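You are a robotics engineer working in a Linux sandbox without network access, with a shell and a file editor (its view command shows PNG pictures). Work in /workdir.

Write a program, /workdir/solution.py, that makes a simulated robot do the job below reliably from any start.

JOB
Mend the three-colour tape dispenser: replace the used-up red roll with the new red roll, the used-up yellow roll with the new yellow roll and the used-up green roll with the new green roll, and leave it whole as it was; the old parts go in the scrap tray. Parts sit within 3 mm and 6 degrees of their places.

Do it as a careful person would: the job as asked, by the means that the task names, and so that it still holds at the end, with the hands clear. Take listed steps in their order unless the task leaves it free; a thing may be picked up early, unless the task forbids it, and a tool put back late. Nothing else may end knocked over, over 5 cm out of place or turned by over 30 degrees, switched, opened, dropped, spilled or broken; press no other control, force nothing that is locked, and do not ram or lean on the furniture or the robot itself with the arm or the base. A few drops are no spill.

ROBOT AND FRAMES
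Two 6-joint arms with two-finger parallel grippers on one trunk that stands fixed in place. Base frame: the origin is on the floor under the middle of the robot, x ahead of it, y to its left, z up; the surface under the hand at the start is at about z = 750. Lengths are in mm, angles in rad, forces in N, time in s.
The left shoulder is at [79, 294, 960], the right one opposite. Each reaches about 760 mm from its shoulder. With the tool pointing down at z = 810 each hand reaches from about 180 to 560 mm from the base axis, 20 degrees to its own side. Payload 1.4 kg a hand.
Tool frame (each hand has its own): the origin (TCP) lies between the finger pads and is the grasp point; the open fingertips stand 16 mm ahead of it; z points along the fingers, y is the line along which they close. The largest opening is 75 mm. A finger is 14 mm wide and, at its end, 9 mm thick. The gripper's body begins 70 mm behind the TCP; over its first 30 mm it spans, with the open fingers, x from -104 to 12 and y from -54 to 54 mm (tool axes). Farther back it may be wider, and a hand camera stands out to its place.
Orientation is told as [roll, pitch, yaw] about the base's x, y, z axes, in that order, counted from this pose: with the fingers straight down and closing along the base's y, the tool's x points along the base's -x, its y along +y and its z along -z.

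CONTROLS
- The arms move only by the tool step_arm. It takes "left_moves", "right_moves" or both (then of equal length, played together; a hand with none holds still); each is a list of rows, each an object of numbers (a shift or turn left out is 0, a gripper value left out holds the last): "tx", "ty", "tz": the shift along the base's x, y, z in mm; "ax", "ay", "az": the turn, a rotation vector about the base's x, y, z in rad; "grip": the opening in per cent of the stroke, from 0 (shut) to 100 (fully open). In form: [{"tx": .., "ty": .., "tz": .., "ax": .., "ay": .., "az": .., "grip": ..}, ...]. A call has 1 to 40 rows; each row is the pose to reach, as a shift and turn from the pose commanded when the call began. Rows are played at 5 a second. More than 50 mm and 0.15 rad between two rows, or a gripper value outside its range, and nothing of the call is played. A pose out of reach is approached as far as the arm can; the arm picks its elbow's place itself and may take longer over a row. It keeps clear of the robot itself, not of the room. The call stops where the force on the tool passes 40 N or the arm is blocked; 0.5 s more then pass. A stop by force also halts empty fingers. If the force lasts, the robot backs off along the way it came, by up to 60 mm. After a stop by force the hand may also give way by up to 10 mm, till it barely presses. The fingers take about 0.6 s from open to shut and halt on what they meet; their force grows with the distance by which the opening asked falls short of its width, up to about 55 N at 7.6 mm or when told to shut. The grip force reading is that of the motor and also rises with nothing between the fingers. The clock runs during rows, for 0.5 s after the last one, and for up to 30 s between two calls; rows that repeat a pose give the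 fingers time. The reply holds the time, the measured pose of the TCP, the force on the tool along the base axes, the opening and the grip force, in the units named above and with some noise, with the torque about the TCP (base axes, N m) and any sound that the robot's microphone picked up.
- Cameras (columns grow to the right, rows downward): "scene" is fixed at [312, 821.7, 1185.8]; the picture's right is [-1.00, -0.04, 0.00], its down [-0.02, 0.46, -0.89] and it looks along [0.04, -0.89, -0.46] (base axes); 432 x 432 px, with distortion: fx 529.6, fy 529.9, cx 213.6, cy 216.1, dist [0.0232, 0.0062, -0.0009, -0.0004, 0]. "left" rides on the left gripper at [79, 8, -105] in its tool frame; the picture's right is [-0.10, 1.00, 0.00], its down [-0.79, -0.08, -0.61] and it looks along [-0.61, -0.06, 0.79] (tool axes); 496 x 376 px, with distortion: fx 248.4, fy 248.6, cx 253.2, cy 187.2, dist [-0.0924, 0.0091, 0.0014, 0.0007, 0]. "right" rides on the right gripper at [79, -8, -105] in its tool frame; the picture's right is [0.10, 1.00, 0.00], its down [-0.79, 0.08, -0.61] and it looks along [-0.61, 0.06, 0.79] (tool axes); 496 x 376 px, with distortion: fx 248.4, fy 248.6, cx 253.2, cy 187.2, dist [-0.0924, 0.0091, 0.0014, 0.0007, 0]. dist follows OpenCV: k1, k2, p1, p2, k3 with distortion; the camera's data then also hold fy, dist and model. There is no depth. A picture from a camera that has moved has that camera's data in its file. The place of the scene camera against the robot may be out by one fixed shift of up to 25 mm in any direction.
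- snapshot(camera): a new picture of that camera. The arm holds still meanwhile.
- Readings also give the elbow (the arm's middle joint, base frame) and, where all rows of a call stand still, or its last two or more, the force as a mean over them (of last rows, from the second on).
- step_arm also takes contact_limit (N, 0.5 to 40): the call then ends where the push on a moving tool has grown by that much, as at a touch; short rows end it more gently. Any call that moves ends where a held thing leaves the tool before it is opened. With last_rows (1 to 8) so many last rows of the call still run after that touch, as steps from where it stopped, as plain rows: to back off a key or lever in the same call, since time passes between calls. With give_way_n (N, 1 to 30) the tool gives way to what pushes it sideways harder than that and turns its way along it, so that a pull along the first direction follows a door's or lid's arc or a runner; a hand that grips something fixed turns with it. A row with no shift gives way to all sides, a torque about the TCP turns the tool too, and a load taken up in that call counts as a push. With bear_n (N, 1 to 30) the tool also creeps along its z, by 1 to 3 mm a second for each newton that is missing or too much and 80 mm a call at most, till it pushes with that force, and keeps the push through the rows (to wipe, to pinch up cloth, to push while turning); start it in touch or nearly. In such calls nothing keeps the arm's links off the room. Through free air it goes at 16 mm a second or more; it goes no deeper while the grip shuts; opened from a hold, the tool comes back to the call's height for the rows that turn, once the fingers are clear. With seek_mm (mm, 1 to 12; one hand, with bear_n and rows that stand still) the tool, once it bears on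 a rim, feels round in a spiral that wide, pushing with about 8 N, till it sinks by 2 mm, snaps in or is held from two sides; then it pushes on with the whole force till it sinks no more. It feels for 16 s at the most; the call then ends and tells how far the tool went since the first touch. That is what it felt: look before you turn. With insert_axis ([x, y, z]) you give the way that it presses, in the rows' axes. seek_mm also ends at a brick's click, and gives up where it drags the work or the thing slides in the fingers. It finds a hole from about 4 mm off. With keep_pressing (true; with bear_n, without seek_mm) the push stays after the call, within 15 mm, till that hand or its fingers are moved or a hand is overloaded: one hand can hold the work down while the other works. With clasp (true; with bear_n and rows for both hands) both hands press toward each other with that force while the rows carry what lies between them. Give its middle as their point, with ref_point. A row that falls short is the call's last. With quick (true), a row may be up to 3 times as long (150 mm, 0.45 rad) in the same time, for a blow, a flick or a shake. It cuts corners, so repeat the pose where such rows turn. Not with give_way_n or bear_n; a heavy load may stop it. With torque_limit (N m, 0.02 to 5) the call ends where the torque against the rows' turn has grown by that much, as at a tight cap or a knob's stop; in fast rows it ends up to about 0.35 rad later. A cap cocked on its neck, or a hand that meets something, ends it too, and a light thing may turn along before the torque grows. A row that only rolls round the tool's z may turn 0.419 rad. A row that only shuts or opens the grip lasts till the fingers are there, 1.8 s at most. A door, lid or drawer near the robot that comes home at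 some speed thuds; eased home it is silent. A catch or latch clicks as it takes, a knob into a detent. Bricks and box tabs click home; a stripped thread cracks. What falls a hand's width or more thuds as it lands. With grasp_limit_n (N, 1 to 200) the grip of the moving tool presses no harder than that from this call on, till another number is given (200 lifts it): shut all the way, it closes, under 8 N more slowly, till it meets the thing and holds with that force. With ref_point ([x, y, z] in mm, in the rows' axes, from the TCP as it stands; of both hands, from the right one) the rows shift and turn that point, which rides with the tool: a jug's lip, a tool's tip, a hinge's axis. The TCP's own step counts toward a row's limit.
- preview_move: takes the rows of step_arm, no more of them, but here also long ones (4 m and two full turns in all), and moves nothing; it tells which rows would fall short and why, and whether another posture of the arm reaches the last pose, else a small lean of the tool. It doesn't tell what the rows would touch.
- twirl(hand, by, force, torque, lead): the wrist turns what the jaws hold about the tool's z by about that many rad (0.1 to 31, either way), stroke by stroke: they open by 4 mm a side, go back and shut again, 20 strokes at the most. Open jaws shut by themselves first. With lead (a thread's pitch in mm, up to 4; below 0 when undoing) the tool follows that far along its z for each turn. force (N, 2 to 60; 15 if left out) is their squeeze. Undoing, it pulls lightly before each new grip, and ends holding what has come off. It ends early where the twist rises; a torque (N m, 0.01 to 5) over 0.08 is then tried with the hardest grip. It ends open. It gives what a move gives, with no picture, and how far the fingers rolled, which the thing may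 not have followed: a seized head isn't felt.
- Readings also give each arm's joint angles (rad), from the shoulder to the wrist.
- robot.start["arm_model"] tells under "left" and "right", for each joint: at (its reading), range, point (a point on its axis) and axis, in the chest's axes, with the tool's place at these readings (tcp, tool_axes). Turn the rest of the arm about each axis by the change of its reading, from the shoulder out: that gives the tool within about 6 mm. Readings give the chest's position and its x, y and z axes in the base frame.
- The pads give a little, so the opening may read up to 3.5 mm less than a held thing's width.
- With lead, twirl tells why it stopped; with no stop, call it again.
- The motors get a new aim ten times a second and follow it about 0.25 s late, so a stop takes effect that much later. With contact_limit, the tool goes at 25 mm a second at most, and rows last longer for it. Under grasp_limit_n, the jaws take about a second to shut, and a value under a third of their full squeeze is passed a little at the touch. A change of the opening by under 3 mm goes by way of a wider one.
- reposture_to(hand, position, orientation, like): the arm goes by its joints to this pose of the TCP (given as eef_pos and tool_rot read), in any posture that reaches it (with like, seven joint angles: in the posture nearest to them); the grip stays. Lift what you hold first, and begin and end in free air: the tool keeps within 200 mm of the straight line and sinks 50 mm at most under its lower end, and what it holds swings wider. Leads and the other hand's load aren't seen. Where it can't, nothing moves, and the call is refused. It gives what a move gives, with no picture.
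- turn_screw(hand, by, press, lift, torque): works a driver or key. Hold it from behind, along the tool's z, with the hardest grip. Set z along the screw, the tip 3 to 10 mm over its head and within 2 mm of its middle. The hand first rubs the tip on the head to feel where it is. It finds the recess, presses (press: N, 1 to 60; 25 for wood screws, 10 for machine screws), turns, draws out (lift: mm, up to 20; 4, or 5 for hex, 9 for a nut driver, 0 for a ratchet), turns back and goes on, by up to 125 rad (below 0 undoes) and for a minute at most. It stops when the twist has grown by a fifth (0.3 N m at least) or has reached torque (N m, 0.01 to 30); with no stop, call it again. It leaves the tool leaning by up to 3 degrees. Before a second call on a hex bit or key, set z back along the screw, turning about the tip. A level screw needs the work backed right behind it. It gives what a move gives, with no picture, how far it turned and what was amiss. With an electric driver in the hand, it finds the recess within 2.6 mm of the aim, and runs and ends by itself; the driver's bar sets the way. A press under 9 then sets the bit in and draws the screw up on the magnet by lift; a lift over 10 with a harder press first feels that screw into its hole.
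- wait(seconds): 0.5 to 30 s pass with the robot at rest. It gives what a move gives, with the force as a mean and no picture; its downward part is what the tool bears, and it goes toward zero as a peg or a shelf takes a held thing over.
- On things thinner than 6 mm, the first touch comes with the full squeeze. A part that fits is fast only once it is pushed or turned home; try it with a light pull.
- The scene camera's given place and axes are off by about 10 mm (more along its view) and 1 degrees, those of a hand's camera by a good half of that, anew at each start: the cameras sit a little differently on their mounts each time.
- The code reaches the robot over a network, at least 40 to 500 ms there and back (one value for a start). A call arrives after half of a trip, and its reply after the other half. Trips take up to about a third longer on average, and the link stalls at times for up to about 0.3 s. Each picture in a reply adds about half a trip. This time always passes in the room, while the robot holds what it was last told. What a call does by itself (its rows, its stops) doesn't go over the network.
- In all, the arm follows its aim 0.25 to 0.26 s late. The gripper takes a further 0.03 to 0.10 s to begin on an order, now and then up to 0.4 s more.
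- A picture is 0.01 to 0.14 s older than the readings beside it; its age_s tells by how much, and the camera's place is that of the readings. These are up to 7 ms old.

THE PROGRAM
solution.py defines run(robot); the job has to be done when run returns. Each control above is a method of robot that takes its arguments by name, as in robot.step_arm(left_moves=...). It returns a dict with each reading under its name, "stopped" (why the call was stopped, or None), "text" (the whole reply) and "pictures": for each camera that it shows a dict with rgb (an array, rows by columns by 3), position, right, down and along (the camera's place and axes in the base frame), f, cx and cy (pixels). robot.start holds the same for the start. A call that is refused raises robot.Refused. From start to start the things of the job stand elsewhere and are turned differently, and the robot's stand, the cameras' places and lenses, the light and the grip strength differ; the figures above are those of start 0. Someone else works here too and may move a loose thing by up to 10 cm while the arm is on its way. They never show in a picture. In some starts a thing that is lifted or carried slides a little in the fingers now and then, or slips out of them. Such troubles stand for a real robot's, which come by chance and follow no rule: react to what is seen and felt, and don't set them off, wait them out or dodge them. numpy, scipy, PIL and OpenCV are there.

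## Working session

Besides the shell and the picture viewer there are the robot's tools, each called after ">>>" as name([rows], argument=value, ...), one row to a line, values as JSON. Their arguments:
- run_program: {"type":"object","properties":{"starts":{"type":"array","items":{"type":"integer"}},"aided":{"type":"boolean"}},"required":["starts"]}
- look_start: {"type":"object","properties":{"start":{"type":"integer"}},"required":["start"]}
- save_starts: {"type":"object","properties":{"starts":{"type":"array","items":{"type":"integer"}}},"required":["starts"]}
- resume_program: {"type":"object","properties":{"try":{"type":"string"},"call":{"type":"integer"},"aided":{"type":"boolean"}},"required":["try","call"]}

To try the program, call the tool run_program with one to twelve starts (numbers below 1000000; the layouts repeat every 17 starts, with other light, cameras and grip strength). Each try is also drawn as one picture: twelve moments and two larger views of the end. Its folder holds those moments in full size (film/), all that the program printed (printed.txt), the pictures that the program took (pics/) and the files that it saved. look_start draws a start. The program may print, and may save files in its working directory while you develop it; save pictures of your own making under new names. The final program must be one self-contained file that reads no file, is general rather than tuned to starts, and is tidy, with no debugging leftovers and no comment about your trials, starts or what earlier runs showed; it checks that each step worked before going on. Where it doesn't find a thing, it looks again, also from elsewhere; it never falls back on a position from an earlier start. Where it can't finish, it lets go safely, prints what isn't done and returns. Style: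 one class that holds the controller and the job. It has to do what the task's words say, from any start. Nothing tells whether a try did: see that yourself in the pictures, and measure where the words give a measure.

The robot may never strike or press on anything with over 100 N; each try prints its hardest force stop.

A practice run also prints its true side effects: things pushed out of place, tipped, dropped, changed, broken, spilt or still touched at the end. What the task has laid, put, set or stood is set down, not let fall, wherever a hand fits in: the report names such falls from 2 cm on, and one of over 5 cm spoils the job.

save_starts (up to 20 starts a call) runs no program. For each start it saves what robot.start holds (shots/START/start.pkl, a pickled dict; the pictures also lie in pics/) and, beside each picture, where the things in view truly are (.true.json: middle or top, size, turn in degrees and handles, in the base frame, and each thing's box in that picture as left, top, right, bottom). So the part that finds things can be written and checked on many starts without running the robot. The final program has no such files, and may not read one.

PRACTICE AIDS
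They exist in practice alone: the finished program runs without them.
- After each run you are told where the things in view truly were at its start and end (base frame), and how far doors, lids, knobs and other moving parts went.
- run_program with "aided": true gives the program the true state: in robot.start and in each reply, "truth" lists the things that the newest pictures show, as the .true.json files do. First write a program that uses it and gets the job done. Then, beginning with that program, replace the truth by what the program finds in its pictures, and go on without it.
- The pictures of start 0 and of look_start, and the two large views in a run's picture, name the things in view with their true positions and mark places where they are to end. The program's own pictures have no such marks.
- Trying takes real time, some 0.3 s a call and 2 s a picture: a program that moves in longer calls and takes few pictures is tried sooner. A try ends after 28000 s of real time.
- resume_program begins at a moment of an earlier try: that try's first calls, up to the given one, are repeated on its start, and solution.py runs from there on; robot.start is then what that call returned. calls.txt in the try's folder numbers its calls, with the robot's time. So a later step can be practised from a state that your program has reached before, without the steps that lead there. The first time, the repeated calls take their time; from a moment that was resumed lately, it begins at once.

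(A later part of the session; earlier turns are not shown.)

```bash
cd /workdir && cat src/f_see.py
```

```text
    # ---------------------------------------------------------------------------- seeing

    def view_from(self, hand, picture):
        view = make_view(picture)
        view.hand, view.width = hand, hand.width
        view.q = solve(hand.arm, view.camera @ inverse(hand.mount))
        view.other = (hand.other.q, hand.other.width)
        return self.placed(view)

    def placed(self, view):
        """Give a hand's view its true place, and the hands that block it."""
        hand = view.hand
        view.camera = self.tool(hand, view.q) @ hand.camera
        other = inverse(view.camera) @ self.tool(hand.other, view.other[0])
        view.solids = (moved(inverse(hand.camera), hand_solids(view.width, 1.0)[:3])
                       + moved(other, hand_solids(view.other[1], 1.5)))
        return view

    def snap(self, hand):
        return self.view_from(hand, self.robot.snapshot(camera=hand.name)["pictures"][hand.name])

    def look(self, hand):
        """Take a picture; measure what the hand holds, and learn the arm's errors where possible."""
        view = self.snap(hand)
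        hand.q, hand.read = view.q, forward(hand.arm, view.q)[0]
        blocked = []
        if hand.held:
            self.measure_held(hand, view)
            blocked = moved(inverse(hand.camera) @ hand.holds, solids_of(hand.held))
        view.solids += blocked
        view.dispenser = self.dispenser is not None and self.spot_dispenser(view, self.dispenser)
        if view.dispenser:
            self.learn(view, view.dispenser)
            self.placed(view).solids += blocked + moved(view.dispenser.T, DISPENSER_SOLIDS)
            self.dispenser = view.camera @ view.dispenser.T
        return view

    def measure_held(self, hand, view):
        """See how a thing lies between the pads; it may have slid or swung about them."""
        fits = []
        for swing in (0, -15, 15, -30, 30):
            guess = inverse(hand.camera) @ shift(Z * 10) @ spin(Y, swing) @ shift(Z * -10) @ hand.holds
            fits.append(fit(view, model_of(hand.held), guess, 12 if swing else 8, 0.15))
            if fits[0].score > 0.7:
                break
        found = max(fits, key=lambda f: f.score + 0.15 * (f is fits[0]))
        if found.score > 0.55:
            hand.holds = self.between_pads(hand.camera @ found.T)

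    def measure(self, view, model, guess, slack, play, keep=3):
        found = fit(view, model, inverse(view.camera) @ guess, slack, play, keep)
        found.place = view.camera @ found.T
        return found

    def best(self, view, model, guesses, slack, play, score, count):
        """The best of the fits from several guesses, if it is good enough."""
        fits = [self.measure(view, model, guess, slack, play, 2) for guess in guesses]
        return max((f for f in fits if f.score > score and f.count > count),
                   key=lambda f: f.score * f.count, default=None)

    def dispenser_model(self, _eye):
        filled = [moved(shift(X * BAY[colour]), solids_of(thing)) for colour, thing in self.bays.items() if thing]
        return DISPENSER_EDGES, sum(filled, DISPENSER_SOLIDS)

    def spot_dispenser(self, view, expected=None):
        found = None
        if expected is not None:
            found = self.best(view, self.dispenser_model, [expected], 10, 0.05, 0.66, 120)
        return found or self.best(view, self.dispenser_model, dispenser_guesses(view), 15, 0.08, 0.66, 200)

    def spot_tray(self, view):
        return self.best(view, tray_model, tray_guesses(view), 20, 0.06, 0.7, 45)

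    def strange(self, view, thing, places):
        """The places that the view cannot owe to the dispenser's labels or to other known things."""
        if thing.radius == DRUM:
            known = [(self.place_of(other)[:3, 3], 26) for other in self.things
                     if other is not thing and other.spindle is not None and self.place_of(other) is not None]
        else:
            known = [(apply(self.bay(thing.colour), label), 6) for label in LABELS]
            twin = (self.cores if thing.radius == ROLL else self.rolls)[thing.colour]
            known += [] if self.place_of(twin) is None else [(self.place_of(twin)[:3, 3], twin.radius)]
        eye = view.camera[:3, 3]
        return [place for place in places
                if all(norm(np.cross(at - eye, unit(place - eye))) > radius for at, radius in known)]

    def spot(self, view, thing, near, axes=ALL_AXES):
        """Find a thing however it has come to rest, with its spindle at home, pushed out or lost."""
        states = [thing.spindle] if thing.spindle is None or thing.radius == DRUM else [0, STANDS_OUT, None]
        places = sorted(self.strange(view, thing, patches(view, thing)), key=lambda place: norm(place - near))
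        eye, back, masks, fits = view.camera[:3, 3], inverse(view.camera), paint_masks(view, thing.colour), []
        for place, spindle in product(places[:4], states):
            parts, model = parts_of(thing.radius, spindle), round_model(thing.colour, thing.radius, spindle)
            starts = []
            for axis, floor in product(axes, (TABLE, TABLE + 14, TABLE + AXLE_HEIGHT)):
                at = eye + (place - eye) * (floor + resting_height(parts, axis) - eye[2]) / (place[2] - eye[2])
                if self.on_dispenser(at, 10 if floor > TABLE else -10) == (floor > TABLE):
                    if spindle is not None or axis[2] >= 0:
                        starts += sweep(view, model, back @ axis_pose(at, axis, X + Y / 3), 14, 1, rough=True)
            for start in sorted(starts, key=lambda start: -start.score)[:6]:
                found = track(view, model, start.T, 8, 0.25 if len(axes) > 1 else 0.05)
                found.paint = paint_match(view, masks, parts, found.T)
                found.place, found.spindle = view.camera @ found.T, spindle
                fits.append(found)
        self.fits = fits
        return max((f for f in fits if f.score > 0.6 and f.count > 35 and f.paint > 0.8),
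                   key=lambda f: f.score * f.count * f.paint ** 4, default=None)

    def on_dispenser(self, points, border=0):
        return (np.abs(apply(inverse(self.dispenser), points)[..., :2] - (0, 23)) < np.add((89, 77), border)).all(-1)

    def learn(self, view, found):
        """Update the joint errors from a sight of the dispenser, which stands level on the desk."""
        hand, loads = view.hand, joint_loads(view.hand.arm, view.q)
        moved_since = np.diag(np.r_[np.zeros(36), 60, 60, 0.4] ** 2)
        for doubt in (self.doubt, self.doubt + moved_since):
            belief = self.belief
            for _ in range(3):
                tool, points, axes = forward(hand.arm, view.q + joint_errors(belief[hand.terms], loads))
                seen = tool @ hand.camera @ found.T
                stands = pose(turn(Z * belief[38]), (*belief[36:38], TABLE + AXLE_HEIGHT))
                miss = np.r_[seen[:3, 3] - stands[:3, 3], turn_of(seen @ inverse(stands))]
                J = np.r_[np.cross(axes, seen[:3, 3] - points).T, axes.T]
                H = np.zeros((6, 39))
                H[:, hand.terms] = np.c_[J, J * loads, J * np.tanh(loads / 0.1)]
                H[[0, 1, 5], [36, 37, 38]] = -1
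                axes = np.kron(np.eye(2), (tool @ hand.camera)[:3, :3])
                S = (H @ doubt @ H.T + 4 * axes @ found.spread @ axes.T + J @ J.T * 0.0015 ** 2
                     + np.diag(np.repeat([0.5, 0.003], 3) ** 2))
                surprise = H @ (belief - self.belief) - miss
                gain = doubt @ H.T @ np.linalg.inv(S)
                belief = self.belief + gain @ surprise
            if surprise @ np.linalg.solve(S, surprise) < 40:
                self.belief, self.doubt = belief, doubt - gain @ S @ gain.T
                return

    def viewpoints(self, hand, target, distances):
        """Poses of a hand, high above the desk, from which its camera sees a point over the fingers."""
        heading = target - hand.arm.points[0]
        for yaw, lean, side in sorted(lattice((90, 45), (25, 25), (20, 20)).tolist(), key=norm):
            for distance in distances:
                T = (spin(Z, np.degrees(np.arctan2(heading[1], heading[0])) + yaw) @ pose(DOWN)
                     @ spin(X, side) @ spin(Y, -lean - 5))
                T = shift(target - apply(T @ hand.camera, unit([0, -0.3, 1]) * distance)) @ T
                far_aside = T[0, 3] > 400 and abs(T[1, 3]) > 300
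                crowded = norm(T[:2, 3] - self.tool(hand.other)[:2, 3]) < 260
                if self.lowest(hand, T) > SAFE_HEIGHT and not (far_aside or crowded) and self.reaches(hand, T):
                    yield T

    def look_around(self, point):
        """Views from above, first of a point and then ever farther from it; then all from elsewhere."""
        targets = sorted(lattice((130, 130), (420, 210), (0, 1)) + (400, 0, TABLE), key=lambda p: norm(p - point))
        for skip in (0, 12):
            for target in [np.r_[point[:2], TABLE]] + targets:
                for hand in sorted(self.hands, key=lambda h: norm(h.arm.points[0] - target) + 150 * bool(h.held)):
                    self.park(hand.other)
                    poses = list(islice(self.viewpoints(hand, target, (270, 340)), skip + 1))
                    if poses:
                        self.travel(hand, poses[-1])
                        yield self.look(hand)
                        break

    def locate(self, view, thing):
        """Note where a view shows a resting thing, and what has become of its spindle."""
        expected, found = thing.place, None
        if expected is not None:
            upright = expected[2, 0] > 0.99
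            if upright:
                expected = axis_pose(expected[:3, 3], Z, expected[:3, 2])
            found = self.measure(view, model_of(thing), expected, 16, 0.03 if upright else 0.15)
            found.spindle, thing.hint = thing.spindle, expected[:3, 3]
        if not (found and found.score > 0.62 and found.count > 30):
            found = self.spot(view, thing, thing.hint)
        if not found:
            return False
        axis = found.place[:3, 0] * (-1 if found.spindle is None and found.place[2, 0] < -0.5 else 1)
        thing.place = axis_pose(found.place[:3, 3], axis, Z + X / 9 if expected is None else expected[:3, 2])
        if found.spindle is None and thing.spindle is not None:
            self.spindles[thing.colour].hint = thing.place[:3, 3]
        thing.spindle, thing.fast = found.spindle, thing.fast and found.spindle == 0
        if thing.radius > DRUM and thing.fast and self.in_bay(thing.colour, thing.place):
            self.bays[thing.colour], thing.place = thing, None
        return True

    def search(self, thing):
        """Find a thing whose place is not known."""
        for view in self.look_around(thing.hint) if thing.missed < 2 else ():
            self.note_bare(view)
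            if self.locate(view, thing):
                return
        thing.missed += 1
        raise Trouble(f"the {thing.name} is nowhere to be seen")

    def find_tray(self):
        for view in self.look_around(self.left.arm.points[0] + X * 330 if self.tray is None else self.tray[:3, 3]):
            found = self.spot_tray(view)
            if found:
                return self.note_tray(view, found)
        raise Trouble("the scrap tray is nowhere to be seen")

    def follow_tray(self, view):
        found = self.measure(view, tray_model, self.tray, 20, 0.03)
        if found.score > 0.6:
            return self.note_tray(view, found)
        self.find_tray()
        raise Trouble("the scrap tray was not where it had been")

    def note_tray(self, view, found):
        """Note where the scrap tray is, and what lies in it."""
        before, along = self.tray, found.place[:3, 0] * (1, 1, 0)
        self.tray = axis_pose(found.place[:3, 3], along if before is None or along @ before[:3, 0] > 0 else -along, Z)
        self.tray[2, 3] = (self.tray[2, 3] + TABLE) / 2
        for core in self.cores.values():
            if core.done:
                core.place = expected = self.tray @ inverse(before) @ core.place
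                if self.locate(view, core) and not self.in_tray(core):
                    core.place = expected

    def calibrate(self, hand, views):
        """Look at the dispenser from unlike postures, to place the camera and learn the joints' errors."""
        middle = apply(self.dispenser, (0, 23, 0))
        choices = [(T, self.joints_for(hand, T)[0]) for T in self.viewpoints(hand, middle, (230, 320))]
        for _ in range(min(4, len(choices))):
            T, _ = max(choices, key=lambda c: min(norm((c[1] - v.q) * (2, 2, 1, 1, 1, 0.5)) for v in views))
            self.travel(hand, T)
            views.append(self.snap(hand))
        self.park(hand)
        views.append(self.snap(hand))
        fits = []
        for view in views:
            view.solids = []
            fits.append(fit(view, finger_model(view.width), inverse(hand.camera), 14, 0.008))
        fits = sorted(fits, key=lambda f: -f.score * f.count)[:3]
        hand.camera = inverse(blend(blend(fits[0].T, fits[1].T, 0.5), fits[-1].T, 1 / 3))
        for view in views:
            found = self.spot_dispenser(self.placed(view), self.dispenser)
            if found:
                self.learn(view, found)
                self.dispenser = self.placed(view).camera @ found.T

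    def note_bare(self, view):
        seen, bare = bare_cells(view)
        self.bare = np.clip(self.bare + 4.0 * bare - seen, -4, 8)

    def survey(self):
        """Find the dispenser, calibrate both arms on it, and note what else the views show."""
        pictures = self.robot.start["pictures"]
        views = {hand.name: [self.view_from(hand, pictures[hand.name])] for hand in self.hands}
        first = chain(views["right"], views["left"], [make_view(pictures["scene"])], self.look_around(X * 400))
        found = next(filter(None, map(self.spot_dispenser, first)), None)
        if not found:
            raise Trouble("the dispenser is nowhere to be seen")
        self.dispenser = found.place
        self.belief[36:] = *found.place[:2, 3], np.arctan2(found.place[1, 0], found.place[0, 0])
        self.park(self.left)
        for hand in (self.right, self.left):
            self.calibrate(hand, views[hand.name])
        views = [self.placed(view) for view in views["left"] + views["right"]]

        def surest(fits):
            found = max(filter(None, fits), key=lambda f: f.score ** 2 * f.count / f.T[2, 3], default=None)
            return found and found.place
        self.tray = surest(self.spot_tray(view) for view in views)
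        for roll in self.rolls.values():
            roll.place = surest(self.spot(view, roll, roll.hint, [Z]) for view in views)
        for view in views:
            self.note_bare(view)
```

```bash
cd /workdir && cat src/g_plan.py
```

```text
    # ---------------------------------------------------------------------------- planning

    def bay(self, colour):
        return self.dispenser @ shift(X * BAY[colour])

    def in_bay(self, colour, place):
        bay = self.bay(colour)
        return apart(place, bay)[0] < 3 and angle(place[:3, 0], bay[:3, 0]) < 6

    def place_of(self, thing):
        return self.bay(thing.colour) if self.bays[thing.colour] is thing else thing.place

    def relief(self, but=None):
        """How high things other than the dispenser may stand on each cell of the desk."""
        heights = np.where(self.bare > 0, 0.0, 35.0)
        cells = np.dstack([CELLS, np.full(heights.shape, TABLE)])
        heights[self.on_dispenser(cells, 11)] = 12
        if self.tray is not None:
            beyond = (np.abs(apply(inverse(self.tray), cells)[..., :2]) - TRAY.half).max(2)
            heights[beyond < 10] = TRAY.rim
            heights[beyond < -10] = 0
        for thing in sorted(self.things, key=lambda thing: thing is not but):
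            if thing.place is not None:
                near = np.linalg.norm(CELLS - thing.place[:2, 3], axis=2) < max(thing.radius, 20) + (11 if thing is but else 6)
                heights[near] = 0 if thing is but else 2 * (thing.place[2, 3] - TABLE) + 4
        return heights

    def plan(self, hand, place, grips, width, heights):
        """The reachable tool pose, with one of these grips on a round thing at this place, that
        keeps the hand clearest of all around it and the arm most at ease; None if there is none."""
        outline, walls = hand_points(width + SPARE), moved(self.dispenser, self.dispenser_model(None)[1][:14])
        floor = min(TABLE + TRAY.floor, place[2, 3] - HALF)
        heights, options = np.maximum(heights, 1.5 * cv2.GaussianBlur(heights, (0, 0), 3)), []
        for rank, grip in enumerate(grips):
            poses = place @ ROLLED[::1 if from_side(grip) else 3] @ inverse(grip)
            for T, q in zip(poses, solve(hand.arm, poses)):
                if T[2, 2] > -0.6 or abs(T[2, 1]) > 0.5 or margin(hand.arm, q) < REACH_MARGIN:
                    continue
                points = apply(T, outline)
                below, room = heights[cell_of(points)], clearance(points, walls)
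                if room > -1.5 and points[:, 2].min() > floor + 1:
                    crowding = np.maximum(0, TABLE + below + 4 - points[:, 2])[below > 1].sum() / 3
                    strain = 15 * abs(q[5]) + 150 * max(0, 0.9 - q[2]) + 200 * max(0, 0.3 - margin(hand.arm, q))
                    cost = (crowding + strain + 12 * rank + 25 * max(0, 5 - room) + 150 * abs(T[2, 1])
                            + 4 * max(0, 25 - clearance(points, TRUNK)))
                    options.append(Record(T=T, grip=grip, crowding=crowding, room=room, cost=cost))
        options.sort(key=lambda option: option.cost)
        return next((option for option in options if self.reaches(hand, option.T, 45)), None)

    def plan_pick(self, hand, thing, grips):
        return self.plan(hand, self.place_of(thing), grips, 2 * thing.radius, self.relief(thing))

    def plan_thread(self, roll, grips):
        return self.plan(self.right, roll.place @ shift(X * STANDS_OUT), grips, 2 * COLLAR, self.relief(roll))

    def plan_seat(self, roll, grips):
        return self.plan(self.left, self.bay(roll.colour), grips, 2 * ROLL, self.relief())

    @staticmethod
    def good_grips(planner, roll, grips):
        """The grips with which a later step is about as easy as it can be, the best first."""
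        plans = [plan for plan in (planner(roll, [grip]) for grip in grips) if plan]
        costs = [plan.cost + 2 * rank for rank, plan in enumerate(plans)]
        return [plans[k].grip for k in np.argsort(costs) if costs[k] < min(costs) + 40]

    def rests(self, hand, point, headings):
        """The poses in which what a hand holds can rest on a point."""
        if not from_side(hand.holds):
            return [axis_pose(point + Z * HALF, Z, X)]
        height = hand.held.radius + (hand.held.radius == DRUM)
        return [shift(point + Z * height) @ spin(Z, heading) for heading in headings]

    def scrap_spot(self):
        """A free place in the scrap tray for what the left hand holds, in the tray's frame."""
        hand, heights, options = self.left, self.relief(), []
        others = [core.place[:2, 3] for core in self.cores.values() if core.place is not None]
        for point in lattice((52, 26), (26, 26), (0, 1)) + Z * TRAY.floor:
            room = min([norm(apply(self.tray, point)[:2] - other) for other in others], default=99)
            for place in self.rests(hand, point, range(0, 360, 45)) if room > 36 else ():
                plan = self.plan(hand, self.tray @ place, [hand.holds], 2 * CORE, heights)
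                if plan:
                    options.append((plan.cost - min(room, 70) - 0.3 * abs(point[0]), place))
        if not options:
            raise Trouble("no free place in the scrap tray is in reach")
        return min(options, key=lambda option: option[0])[1]

    def free_spot(self, hand):
        """A bare place for what a hand holds, where the hand that will need it can take it."""
        thing, heights = hand.held, self.relief()
        user, grips = (self.left, self.side_grips(thing)[:2]) if from_side(hand.holds) else (self.right, TOP_GRIPS[:3])
        room = cv2.distanceTransform(np.uint8(heights == 0), cv2.DIST_L2, 5) * CELL
        corners = apply(self.dispenser, lattice((89, 89), (77, 77), (0, 1)) + (0, 23, 0))
        stretch = np.max([np.linalg.norm(CELLS - h.arm.points[0][:2], axis=2) for h in (hand, user)], 0)
        merit = np.minimum(room, 65) - 0.25 * np.maximum(stretch - 450, 0)
        merit[(room < thing.radius + 10) | (CELLS[..., 0] < max(corners[:, 0].min() + 40, 260))] = -np.inf
        if self.tray is not None:
            merit[np.linalg.norm(CELLS - self.tray[:2, 3], axis=2) < 100] = -np.inf
        for _ in range(15):
            cell = np.unravel_index(merit.argmax(), merit.shape)
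            if merit[cell] == -np.inf:
                break
            options = []
            for place in self.rests(hand, np.r_[CELLS[cell], TABLE], range(0, 360, 30)):
                plans = [self.plan(h, place, g, 2 * thing.radius, heights)
                         for h, g in ((hand, [hand.holds]), (user, grips))]
                if all(plans):
                    options.append((plans[0].cost + plans[1].cost, place))
            if options:
                return min(options, key=lambda option: option[0])[1]
            merit[np.linalg.norm(CELLS - CELLS[cell], axis=2) < 30] = -np.inf
        raise Trouble(f"there is no free place for the {thing.name}")

    @staticmethod
    def side_grips(thing):
        return DRUM_GRIPS if thing.radius == DRUM else SIDE_GRIPS

    @staticmethod
    def end_grips(thing):
        return COLLAR_GRIPS if thing.radius == DRUM else TOP_GRIPS

    def meeting(self, holder, grips, width):
        """Where in the air to hold a thing, and the other hand's pose in that thing's frame for one
        of these grips, with the fingers of both hands between each other; None if they don't fit."""
        taker, own, pairs = holder.other, inverse(holder.holds), {}
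        for rank, grip in enumerate(grips):
            for T in ROLLED @ inverse(grip):
                if abs(T[:3, 1] @ own[:3, 1]) < 0.5:
                    room = min(hands_apart(own, holder.width, T, width + spare) for spare in (0, SPARE))
                    kind = (np.cross(T[:3, 1], own[:3, 1])[0] > 0, grip[0, 0] > 0)
                    if room > -2.5 and min(room, 6) - rank / 3 > pairs.get(kind, [-np.inf])[0]:
                        pairs[kind] = min(room, 6) - rank / 3, T
        now = self.tool(holder) @ holder.holds
        places = np.r_[(IN_THE_AIR[:, None] @ ROLLED[::3]).reshape(-1, 4, 4), [now]]
        heights = cv2.blur(self.relief(), (25, 25))[cell_of(places[:, :3, 3])]
        corners, options = np.concatenate(hand_parts(STROKE)), []
        for room, T in pairs.values():
            poses = [(holder, places @ own), (taker, places @ T), (taker, places @ T @ shift(BACK * 80))]
            ease = np.min([margin(hand.arm, solve(hand.arm, P)) for hand, P in poses], 0)
            low = np.min([(P[:, 2, :3] @ corners.T).min(1) + P[:, 2, 3] for _, P in poses], 0)
            spread = sum(SIDE[hand.name] * (P[:, 1, :3] @ hand.arm.wrist + P[:, 1, 3]) for hand, P in poses[:2])
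            merit = (100 * np.minimum(ease, 0.5) + 0.15 * np.minimum(spread, 200) + 8 * room - 0.5 * heights
                     - 10 * (poses[0][1][:, 2, 2] + poses[1][1][:, 2, 2]) + 3 * (places[:, :3, :3] * now[:3, :3]).sum((1, 2)))
            merit[-1] += 20
            merit[(ease < REACH_MARGIN) | (low < SAFE_HEIGHT) | (spread < 60) | (places[:, 2, 0] < 0.2)] = -np.inf
            options += [(merit[k], places[k], T) for k in np.argsort(-merit)[:20] if merit[k] > -np.inf]
        for _, place, T in sorted(options, key=lambda option: -option[0]):
            if self.reaches(holder, place @ own) and all(
                    self.reaches(taker, place @ T @ shift(BACK * gap)) for gap in (0, 80)):
                return Record(place=place, T=T, room=hands_apart(own, holder.width, T, width))
        return None
```

```bash
cd /workdir && cat src/h_job.py
```

```text
    # ---------------------------------------------------------------------------- handling

    def sight(self, hand, thing):
        """Look at a resting thing, and note where it is now."""
        view = self.look(hand)
        if self.bays[thing.colour] is thing:
            self.need_dispenser(view)
        elif not self.locate(view, thing):
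            thing.place = None
            raise Trouble(f"the {thing.name} is not where it was")

    def need_dispenser(self, view):
        if not view.dispenser:
            self.recover()
            if not any(other.dispenser for other in self.look_around(self.dispenser[:3, 3])):
                raise Trouble("the dispenser is nowhere to be seen")
            raise Trouble("the dispenser was not where it had been")

    def over(self, hand, thing, planner, opening=None):
        """Go above a resting thing and look at it; gives the plan, fitted to what was seen."""
        self.park(hand.other)
        for _ in range(3):
            before, plan = self.place_of(thing), planner()
            if not plan:
                raise Trouble(f"the {thing.name} is out of the {hand.name} hand's reach")
            self.travel(hand, shift(Z * 48) @ plan.T, opening)
            self.sight(hand, thing)
            change = self.place_of(thing) @ inverse(before)
            if norm(apply(change, before[:3, 3]) - before[:3, 3]) < 18 and norm(turn_of(change)) < 0.2:
                plan.T = change @ plan.T
                return plan
        raise Trouble(f"the {thing.name} does not stay in its place")

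    def pick(self, hand, thing, grips):
        width = 2 * thing.radius
        plan = self.over(hand, thing, lambda: self.plan_pick(hand, thing, grips), width + SPARE)
        self.approach(hand, plan.T, (26, 14, 6, 0))
        if not self.settle(hand, plan.T, 1.2, 3):
            raise Trouble(f"something keeps the {hand.name} hand from the {thing.name}")
        if not self.shut(hand, thing.force, width):
            raise Trouble(f"the {hand.name} hand closed to {hand.width} mm at the {thing.name}")
        self.take(hand, thing, self.place_of(thing))
        if thing.spindle and not from_side(hand.holds):
            thing.spindle = 0
        self.withdraw(hand)
        self.look(hand)

    def above(self, hand, place):
        """Carry a thing to above a place and look; gives the place as the hand will have it."""
        self.park(hand.other)
        plan = self.plan(hand, place, [hand.holds], hand.width, self.relief())
        if not plan:
            raise Trouble(f"a place is out of the {hand.name} hand's reach")
        self.travel(hand, shift(Z * 55) @ plan.T)
        return plan.T @ plan.grip, self.look(hand)

    def put_down(self, hand, place):
        thing = hand.held
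        self.approach(hand, place @ inverse(hand.holds), (26, 14, 6, 1))
        if thing.spindle is not None and not from_side(hand.holds):
            self.settle(hand, shift(Z * 1.5) @ place @ inverse(hand.holds), 3, 2)
            thing.spindle, thing.fast = STANDS_OUT, False
        self.open(hand, hand.width + SPARE)
        thing.place = place
        self.withdraw(hand)

    def set_aside(self, hand):
        self.put_down(hand, self.above(hand, self.free_spot(hand))[0])

    def meet(self, holder, plan, opening):
        """Bring the free hand to what the other holds; gives that thing's place."""
        taker, thing = holder.other, holder.held
        if max(apart(plan.place, self.tool(holder) @ holder.holds)) > 0.01:
            self.park(taker)
            self.travel(holder, plan.place @ inverse(holder.holds))
            self.look(holder)
        place = self.tool(holder) @ holder.holds
        way = (place @ plan.T)[:3, :3] @ BACK
        self.travel(taker, shift(way * 80) @ place @ plan.T, opening)
        for gaps, slack in (((), 16), ((45, 26), 5)):
            self.approach(taker, place @ plan.T, gaps, way)
            found = self.measure(self.look(taker), model_of(thing), place, slack, 0.04)
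            if found.score > 0.5:
                place = found.place
            elif not gaps:
                raise Trouble(f"the {taker.name} hand does not see the {thing.name}")
        self.approach(taker, place @ plan.T, (19, 12, 6, 0), way)
        self.settle(taker, place @ plan.T, 1.5, 2)
        return place

    def back_off(self, hand):
        self.withdraw(hand, self.tool(hand)[:3, :3] @ BACK, 80)

    def hand_over(self, giver, grips):
        """Pass a thing to the other hand, if that can take it with one of these grips."""
        taker, thing = giver.other, giver.held
        width = girth(thing, grips[0])
        plan = not taker.held and self.meeting(giver, grips, width)
        if not plan:
            return False
        place = self.meet(giver, plan, width + SPARE)
        if not self.shut(taker, thing.force, width):
            raise Trouble(f"the {taker.name} hand closed to {taker.width} mm at the {thing.name}")
        self.take(taker, thing, place)
        self.open(giver, giver.width + 10)
        self.back_off(giver)
        self.look(taker)
        return True

    def obtain(self, thing, hand, grips, suits):
        """Get a thing into a hand with a grip that suits, by way of the other hand or the desk if need be."""
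        other = hand.other
        if not grips:
            raise Trouble(f"no grip on the {thing.name} will do")
        for _ in range(7):
            if hand.held is thing and suits(hand.holds):
                return
            if other.held is thing and not hand.held:
                if not self.hand_over(other, grips):
                    self.set_aside(other)
                continue
            taker, choice = (hand, None) if hand.held else self.taker_for(thing, hand, grips)
            if not taker.held:
                self.pick(taker, thing, choice)
            elif not ((taker.held is thing or taker.held.radius == DRUM and not from_side(taker.holds))
                      and self.hand_over(taker, self.counter_grips(taker.held, taker.holds))):
                self.set_aside(taker)
        raise Trouble(f"the {hand.name} hand does not get a good grip on the {thing.name}")

    def counter_grips(self, thing, grip):
        return self.end_grips(thing) if from_side(grip) else self.side_grips(thing)

    def taker_for(self, thing, hand, grips):
        """Which hand should pick a thing up, and how, if it is wanted in this hand with these grips."""
        if self.place_of(thing) is None:
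            self.search(thing)
        every = self.side_grips(thing) + self.end_grips(thing)
        for taker, choice in ((hand, grips), (hand.other, self.counter_grips(thing, grips[0])),
                              (hand, every), (hand.other, every)):
            if self.plan_pick(taker, thing, choice):
                return taker, choice
        thing.hint, thing.place = self.place_of(thing)[:3, 3], None
        raise Trouble(f"the {thing.name} lies where neither hand can take it")

    # ---------------------------------------------------------------------------- the job

    def ready_roll(self, roll):
        """Make sure that a new roll stands where the right hand can work on it."""
        held = any(hand.held is roll for hand in self.hands)
        if roll.place is None and not held:
            self.search(roll)
        if held or roll.place[2, 0] < 0.98 or not self.plan_thread(roll, COLLAR_GRIPS):
            by_left = self.left.held is roll or not held and self.plan_pick(self.left, roll, TOP_GRIPS)
            hand = self.left if by_left else self.right
            self.obtain(roll, hand, TOP_GRIPS, lambda grip: not from_side(grip))
            self.set_aside(hand)

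    def draw_spindle(self, colour):
        """The left hand lifts the used-up roll out of its bay; the right draws the spindle from it."""
        core, spindle, roll = self.cores[colour], self.spindles[colour], self.rolls[colour]
        self.ready_roll(roll)
        self.obtain(core, self.left, SIDE_GRIPS, from_side)
        hand = self.right
        plan = self.meeting(self.left, self.good_grips(self.plan_thread, roll, COLLAR_GRIPS), 2 * COLLAR)
        if not plan:
            self.set_aside(self.left)
            raise Trouble(f"the fingers do not fit round the collar of the {spindle.name}")
        place = self.meet(self.left, plan, 2 * COLLAR + 12)
        for back in (1.5, 3, 5, None):
            if self.shut(hand, core.force, 2 * COLLAR):
                break
            if back is None or hand.width < 2 * COLLAR:
                raise Trouble(f"the right hand closed to {hand.width} mm at the {spindle.name}")
            self.open(hand, 2 * COLLAR + 10)
            self.settle(hand, place @ shift(X * back) @ plan.T, 0.8)
        self.shut(hand, spindle.force, 2 * COLLAR)
        self.take(hand, spindle, place)
        start = self.tool(hand)
        for distance in (24, 60):
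            self.line(hand, shift(place[:3, 0] * distance) @ start, 4)
        core.spindle = None
        self.look(self.left)

    def scrap(self, colour):
        """Lay the used-up roll in the scrap tray, and see that it is there."""
        hand, core = self.left, self.cores[colour]
        if self.tray is None:
            self.find_tray()
        if self.left.held is not core and self.right.held is not core and core.place is None:
            self.search(core)
        if not self.in_tray(core):
            self.obtain(core, hand, SIDE_GRIPS + TOP_GRIPS, lambda grip: True)
            place, view = self.above(hand, self.tray @ self.scrap_spot())
            place = inverse(self.tray) @ place
            self.follow_tray(view)
            place = self.tray @ place
            if any(other.done and apart(other.place, place)[0] < 34 for other in self.cores.values()):
                raise Trouble("the place in the scrap tray is taken")
            self.put_down(hand, place)
            self.sight(hand, core)
        core.done = self.in_tray(core)

    def in_tray(self, thing):
        if thing.place is None:
            return False
        local = apply(inverse(self.tray), thing.place[:3, 3])
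        return (np.abs(local[:2]) < TRAY.half - 8).all() and local[2] < 35

    def thread(self, colour):
        """Put the spindle into the new roll, nose first, till its pin stands on the desk."""
        hand, spindle, roll = self.right, self.spindles[colour], self.rolls[colour]
        self.ready_roll(roll)
        self.obtain(spindle, hand, self.good_grips(self.plan_thread, roll, COLLAR_GRIPS),
                    lambda grip: self.plan_thread(roll, [grip]))
        plan = self.over(hand, roll, lambda: self.plan_thread(roll, [hand.holds]))
        attitude = (plan.T @ plan.grip)[:3, :3]

        def aim():
            return pose(attitude, roll.place[:3, 3] + Z * STANDS_OUT) @ inverse(hand.holds)
        self.approach(hand, aim(), (38, 29))
        self.sight(hand, roll)
        self.approach(hand, aim(), (25, 22, 19, 16, 12, 6, 1))
        if not self.settle(hand, shift(Z) @ aim(), 3, 2):
            raise Trouble(f"the {spindle.name} does not go into the new roll")
        self.open(hand, 2 * COLLAR + SPARE)
        roll.spindle = STANDS_OUT
        self.withdraw(hand, distance=30)

    def push_home(self, roll):
        """The right fingertips push on the collar till the spindle snaps into the roll."""
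        plan = self.meeting(self.left, PUSH_GRIPS, 0)
        if not plan:
            raise Trouble(f"the spindle in the {roll.name} is out of reach")
        plan.T, self.sounds = shift(X * (roll.spindle + 2)) @ plan.T, ""
        place = self.meet(self.left, plan, 11)
        for depth in range(8, 45 + int(roll.spindle), 7):
            if "snap" not in self.sounds:
                self.line(self.right, place @ shift(X * -depth) @ plan.T, 4)
        roll.spindle, roll.fast = 0, True
        self.back_off(self.right)
        self.look(self.left)

    def seat(self, colour):
        """Lower the new roll with its spindle into the bay, and see that it sits there."""
        hand, roll = self.left, self.rolls[colour]
        self.obtain(roll, hand, self.good_grips(self.plan_seat, roll, SIDE_GRIPS),
                    lambda grip: self.plan_seat(roll, [grip]))
        if not roll.fast:
            return self.push_home(roll)
        before = self.bay(colour)
        place, view = self.above(hand, before)
        self.need_dispenser(view)
        if apart(before, self.bay(colour))[0] > 15:
            raise Trouble("the dispenser is not where it was")

        def aim(along):
            return self.bay(colour) @ shift(X * along) @ inverse(before) @ place @ inverse(hand.holds)
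        self.approach(hand, aim(-2.5), (46, 38))
        self.look(hand)
        # The collar passes the wall with room to spare, then slides down on it to let the nose in.
        self.approach(hand, aim(-2.5), (33, 29, 24))
        self.approach(hand, aim(1.5), (20, 15, 8, 0))
        if not any(self.settle(hand, aim(along), 1.2, 2) for along in (0.5, -2, 3)):
            raise Trouble(f"the {roll.name} does not go into its bay")
        self.open(hand, 2 * ROLL + 12)
        self.bays[colour] = roll
        self.withdraw(hand)
        self.inspect(roll, self.look(hand))

    def inspect(self, roll, view):
        """See whether a new roll sits in its bay within 3 mm and 6 degrees."""
        bay = self.bay(roll.colour)
        found = self.measure(view, model_of(roll), bay, 10, 0.1)
        roll.done = found.score > 0.5 and self.in_bay(roll.colour, found.place)
        if not roll.done:
            self.bays[roll.colour], roll.hint = None, bay[:3, 3]
            roll.place = found.place if found.score > 0.5 else None
            raise Trouble(f"the {roll.name} does not sit in its bay")

    def recover(self):
        """After trouble: feel what the hands still hold, and get them clear."""
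        for hand in self.hands:
            with suppress(Trouble):
                self.send(hand, [hand.read] * 3)
        for hand in self.hands:
            if hand.held and hand.width < hand.gripped - 6:
                hand.held.hint, hand.held = self.tool(hand)[:3, 3], None
        for hand in sorted(self.hands, key=lambda hand: bool(hand.held)):
            core = hand.held and self.cores[hand.held.colour]
            if core and hand.held.radius == DRUM and core.spindle is not None:
                hand.held = None if hand.other.held is core else core
            with suppress(Trouble):
                if not hand.held:
                    self.open(hand, min(hand.width + 12, STROKE))
                if apart(self.tool(hand), self.tool(hand.other))[0] < 70:
                    self.back_off(hand)
                elif self.lowest(hand, self.tool(hand)) < TABLE + 60:
                    self.withdraw(hand)

    def renew(self, colour):
        """Take the steps that one colour still needs, each up to a few times."""
        core, roll, tries = self.cores[colour], self.rolls[colour], Counter()
        while not (core.done and roll.done):
            if core.spindle is not None:
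                step = self.draw_spindle
            elif not core.done and tries["scrap"] < TRIES and (self.left.held is core or not self.right.held):
                step = self.scrap
            else:
                step = self.thread if roll.spindle is None else self.seat
            tries[step.__name__] += 1
            if tries[step.__name__] > TRIES or roll.done and step != self.scrap:
                return
            try:
                step(colour)
            except Trouble as trouble:
                print(trouble)
                self.recover()

    def let_go(self):
        """Set down whatever the hands still hold, and take them away."""
        for hand in self.hands * 2:
            with suppress(Trouble):
                if hand.held:
                    self.set_aside(hand)
                self.park(hand)

    def mend(self):
        try:
            self.survey()
            for colour in COLOURS * 2:
                self.renew(colour)
                self.let_go()
        except Trouble as trouble:
            print(trouble)
            self.recover()
        for thing in [*self.cores.values(), *self.rolls.values()]:
            if not thing.done:
                print(f"Not done: the {thing.name} is not in {'its bay' if thing.radius == ROLL else 'the scrap tray'}.")


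def run(robot):
    Mender(robot).mend()
```

```bash
cd /workdir && cat S L C sub.py lk.py t_plan.py mock.py; ls runs | tail -20
```

```text
#!/usr/bin/env python3
# anomalies of a run: S run[:start]
import sys,glob,re,numpy as np
r,s=(sys.argv[1]+':*').split(':')[:2]
for d in sorted(glob.glob(f'/workdir/runs/{int(r):03d}_start{s}'),key=lambda d:int(d.split('start')[-1])):
    L=open(d+'/log.txt').read().split('\n');step='';out=[];ins=[];col=[]
    for l in L:
        if '==' in l: step=l.split('==')[1].strip()[:26]
        vec=lambda key:np.array(re.search(key+r' \[([^\]]*)\]',l).group(1).split(),float)
        m=re.search(r' (\d\.\d\d)/(\d+)',l);odd=False
        if 'RECOVER' in l or 'ABORT' in l or 'Traceback' in l or 'Error' in l or 'REJECTED' in l or ' spot ' in l or '== search' in l or '== set_aside' in l: odd=True
        elif '!!' in l: odd=not re.search(r"None \['heard: (pop|snap)'\]",l)
        elif 'shut right for 30' in l: col.append('+' if 'True' in l else '-')
        elif 'shut' in l: odd='False' in l
        elif 'settle' in l: odd='False' in l or norm>7 if (norm:=np.linalg.norm(vec('err'))) else False
        elif 'approach' in l: odd=np.linalg.norm(vec('err'))>4.5
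        elif 'measure' in l and m:
            odd=float(m.group(1))<.62 or np.linalg.norm(vec('off'))>15
            if 'inspect' in step: ins.append(f"{m.group(1)} {np.linalg.norm(vec('off')):.1f}mm {l.split()[-1]}")
        elif ' held ' in l and m:
            a=np.array(re.findall(r'(?<!ax)\[([^\]t]*)\]',l)[0].split(),float);odd=float(m.group(1))<.56 or np.linalg.norm(a-vec('was'))>5.5
        if odd: out.append(f'   {step:26}|'+re.sub(r'\s+',' ',l)[:150])
    print(d.split('/')[-1],L[-3:-1],'collar',''.join(col).replace('++','+'),'inspect',ins);print('\n'.join(out[:int(sys.argv[2]) if len(sys.argv)>2 else 30]))
#!/bin/bash
# show the log of a run: L run[:start] [from] [count]
r=${1%%:*}; s=${1#*:}; [ "$s" = "$1" ] && s='*'
grep -v "  learn\|cam \|0 calls" runs/$(printf %03d $((10#$r)))_start$s/log.txt | tail -n +${2:-1} | head -n ${3:-500} | cut -c1-170
#!/usr/bin/env python3
# calls of a run: C run first last
import sys,glob,pickle,numpy as np
np.set_printoptions(precision=1,suppress=True,linewidth=200)
c=pickle.load(open(glob.glob(f'/workdir/runs/{int(sys.argv[1].split(":")[0]):03d}_start{(sys.argv[1]+":*").split(":")[1]}/calls.pkl')[0],'rb'))
names=sys.argv[4:]
for i in range(int(sys.argv[2])-1,min(len(c),int(sys.argv[3]))):
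    k,kw,r=c[i]
    if 't' not in r:
        print(i+1,k,[(t['name'],t['centre'],t.get('tilt')) for t in r.get('truth',[]) if any(n in t['name'] for n in names) and 'centre' in t]);continue
    mv=[(h,len(kw[h+'_moves']),np.array([kw[h+'_moves'][-1][a] for a in('tx','ty','tz')]),kw[h+'_moves'][0].get('grip')) for h in('left','right') if h+'_moves' in kw]
    print(i+1,f"t{r['t']:.0f}",*[f'{h[0]}{n} {d} g{g if g is None else round(g)}' for h,n,d,g in mv],'|',*[f"{h[0].upper()} {np.array(r[h+'_eef_pos'])} F{np.array(r[h+'_force']).round().astype(int)} w{r[h+'_gripper_width']}" for h in('left','right')],r['stopped'] or '')
def sub(p,a,b):
    p='/workdir/'+p;s=open(p).read();assert a in s,(p,a);open(p,'w').write(s.replace(a,b,1))
def between(p,a,b,new):
    p='/workdir/'+p;s=open(p).read();i=s.index(a);j=s.index(b,i) if b else len(s);open(p,'w').write(s[:i]+new+s[j:])
# offline helper: load a saved look and try fits on it
import pickle,sys,numpy as np,cv2
import dev
from dev import *
def load(p):
    d=pickle.load(open(p,'rb'));v=make_view(d['picture']);v.camera=d['camera'];v.solids=list(d['solids']);v.d=d;return v
def show(v,items,out,s=6,box=None,pad=45):
    im=cv2.resize((np.clip(v.image/200,0,1)**.6*255).astype(np.uint8),None,fx=s,fy=s,interpolation=cv2.INTER_CUBIC)
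    allp=[]
    for it in items:
        if isinstance(it,tuple):
            p,px,n,c=visible_edges(v,it[0],it[1]);good=[None]*len(px)
        else:
            if not hasattr(it,'pixels'): continue
            px,good=it.pixels,it.good
        allp+=list(px)
        for q,g in zip(px,good):
            cv2.circle(im,tuple(((q+.5)*s*16-8).astype(int).tolist()),24,(255,255,0) if g is None else (0,255,255) if g else (255,0,255),-1,cv2.LINE_AA,4)
    if box is None:
        c=np.mean(allp,0);box=[c[0]-pad,c[1]-pad,c[0]+pad,c[1]+pad]
    x0,y0,x1,y1=[max(0,int(b*s)) for b in box]
    im=im[y0:y1,x0:x1]
    if out: cv2.imwrite(out,im[...,::-1])
    return im
from mock import *
import json,sys
def truth(s):
    T={}
    for f in glob.glob(f'/workdir/shots/{s}/pics/*.true.json'):
        for t in json.load(open(f))['things']: T[t['name']]=t
    return T
def setup(s):
    m=Mender(Mock(s));T=truth(s);c=lambda n:np.array(T[n]['centre'])
    m.dispenser=axis_pose(c('used-up yellow roll'),c('used-up red roll')-c('used-up green roll'),Z);m.bare+=1
    m.tray=shift((*c('scrap tray')[:2],750))@spin(Z,T['scrap tray']['yaw']+90)
    for k in COLOURS: m.rolls[k].place=axis_pose(c(k+' roll'),Z,X)
    return m
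def tilt(g): return round(np.degrees(np.arctan2(-g[0,0],-g[2,0])))
def d(p,h): return f'{tilt(p.grip):4}/{np.degrees(np.arcsin(p.T[2,1])):3.0f} r{min(p.room,9):.0f} e{solve(h.arm,p.T)[2]:.1f}' if p else '      ------    '
if __name__=='__main__':
  for s in range(17):
    m=setup(s);t=time.time();o=f'{s:2}'
    for k in COLOURS:
        p=m.plan_pick(m.left,m.cores[k],SIDE_GRIPS);m.bays[k]=None;o+=' |'+d(p,m.left)+d(m.plan_seat(m.rolls[k],SIDE_GRIPS),m.left)[:11]
        q=m.plan_thread(m.rolls[k],COLLAR_GRIPS);r=m.plan_pick(m.right,m.rolls[k],TOP_GRIPS);o+=d(q,m.right)[:4]+d(q,m.right)[-5:]+d(r,m.right)[:4]
        m.left.held,m.left.holds=m.cores[k],p.grip;sp=m.scrap_spot();m.cores[k].place=m.tray@sp;o+=f' t{sp[0,3]:3.0f},{sp[1,3]:3.0f}'
    print(o,f'{time.time()-t:.0f}s')
# kinematic stand-in: no physics, pictures are those of the start
import dev,pickle,sys,os
from dev import *
class Mock:
    class Refused(Exception): pass
    def __init__(s,n):
        s.start=pickle.load(open(f'/workdir/shots/{n}/start.pkl','rb'));s.now={k:v for k,v in s.start.items() if k!='pictures'};s.m=Mender(s)
        s.T={h.name:h.read for h in s.m.hands};s.q={h.name:h.q for h in s.m.hands};s.rows=0
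    def step_arm(s,left_moves=None,right_moves=None,**k):
        for h,rows in zip(s.m.hands,(left_moves,right_moves)):
            if not rows: continue
            T0=P=s.T[h.name];assert len(rows)<=40
            for r in rows:
                T=pose(turn([r['ax'],r['ay'],r['az']])@T0[:3,:3],T0[:3,3]+[r['tx'],r['ty'],r['tz']]);d,a=apart(T,P);assert d<50 and a<.15,(d,a);P=T
                s.q[h.name]=solve(h.arm,T);m=margin(h.arm,s.q[h.name]);s.rows+=1
                if m<0: print('short',h.name,m,T[:3,3])
                if 'grip' in r: s.now[h.name+'_gripper_width']=r['grip']*.75
            s.T[h.name]=T;q=np.zeros(7);q[h.arm.used]=s.q[h.name]
            s.now.update({h.name+'_eef_pos':T[:3,3],h.name+'_tool_rot':Rotation.from_matrix(T[:3,:3]@DOWN).as_euler('xyz'),h.name+'_joint angles':q})
        return dict(s.now,stopped=None,text='')
    def snapshot(s,camera):
        p=dict(s.start['pictures'][camera])
        if camera!='scene':
            C=s.T[camera]@[h for h in s.m.hands if h.name==camera][0].mount;p.update(position=C[:3,3],right=C[:3,0],down=C[:3,1],along=C[:3,2])
        return dict(pictures={camera:p},text='')
if __name__=='__main__':
    os.makedirs('/tmp/mock',exist_ok=True);os.chdir('/tmp/mock');run(Mock(sys.argv[1]));print(open('log.txt').read()[-2500:])
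017_start12
017_start13
017_start14
017_start4
017_start6
017_start8
018_start14
018_start3
019_start14
019_start3
020_start14
021_start0
021_start4
022_start4
023_start0
023_start1
023_start10
023_start13
023_start3
023_start8
```

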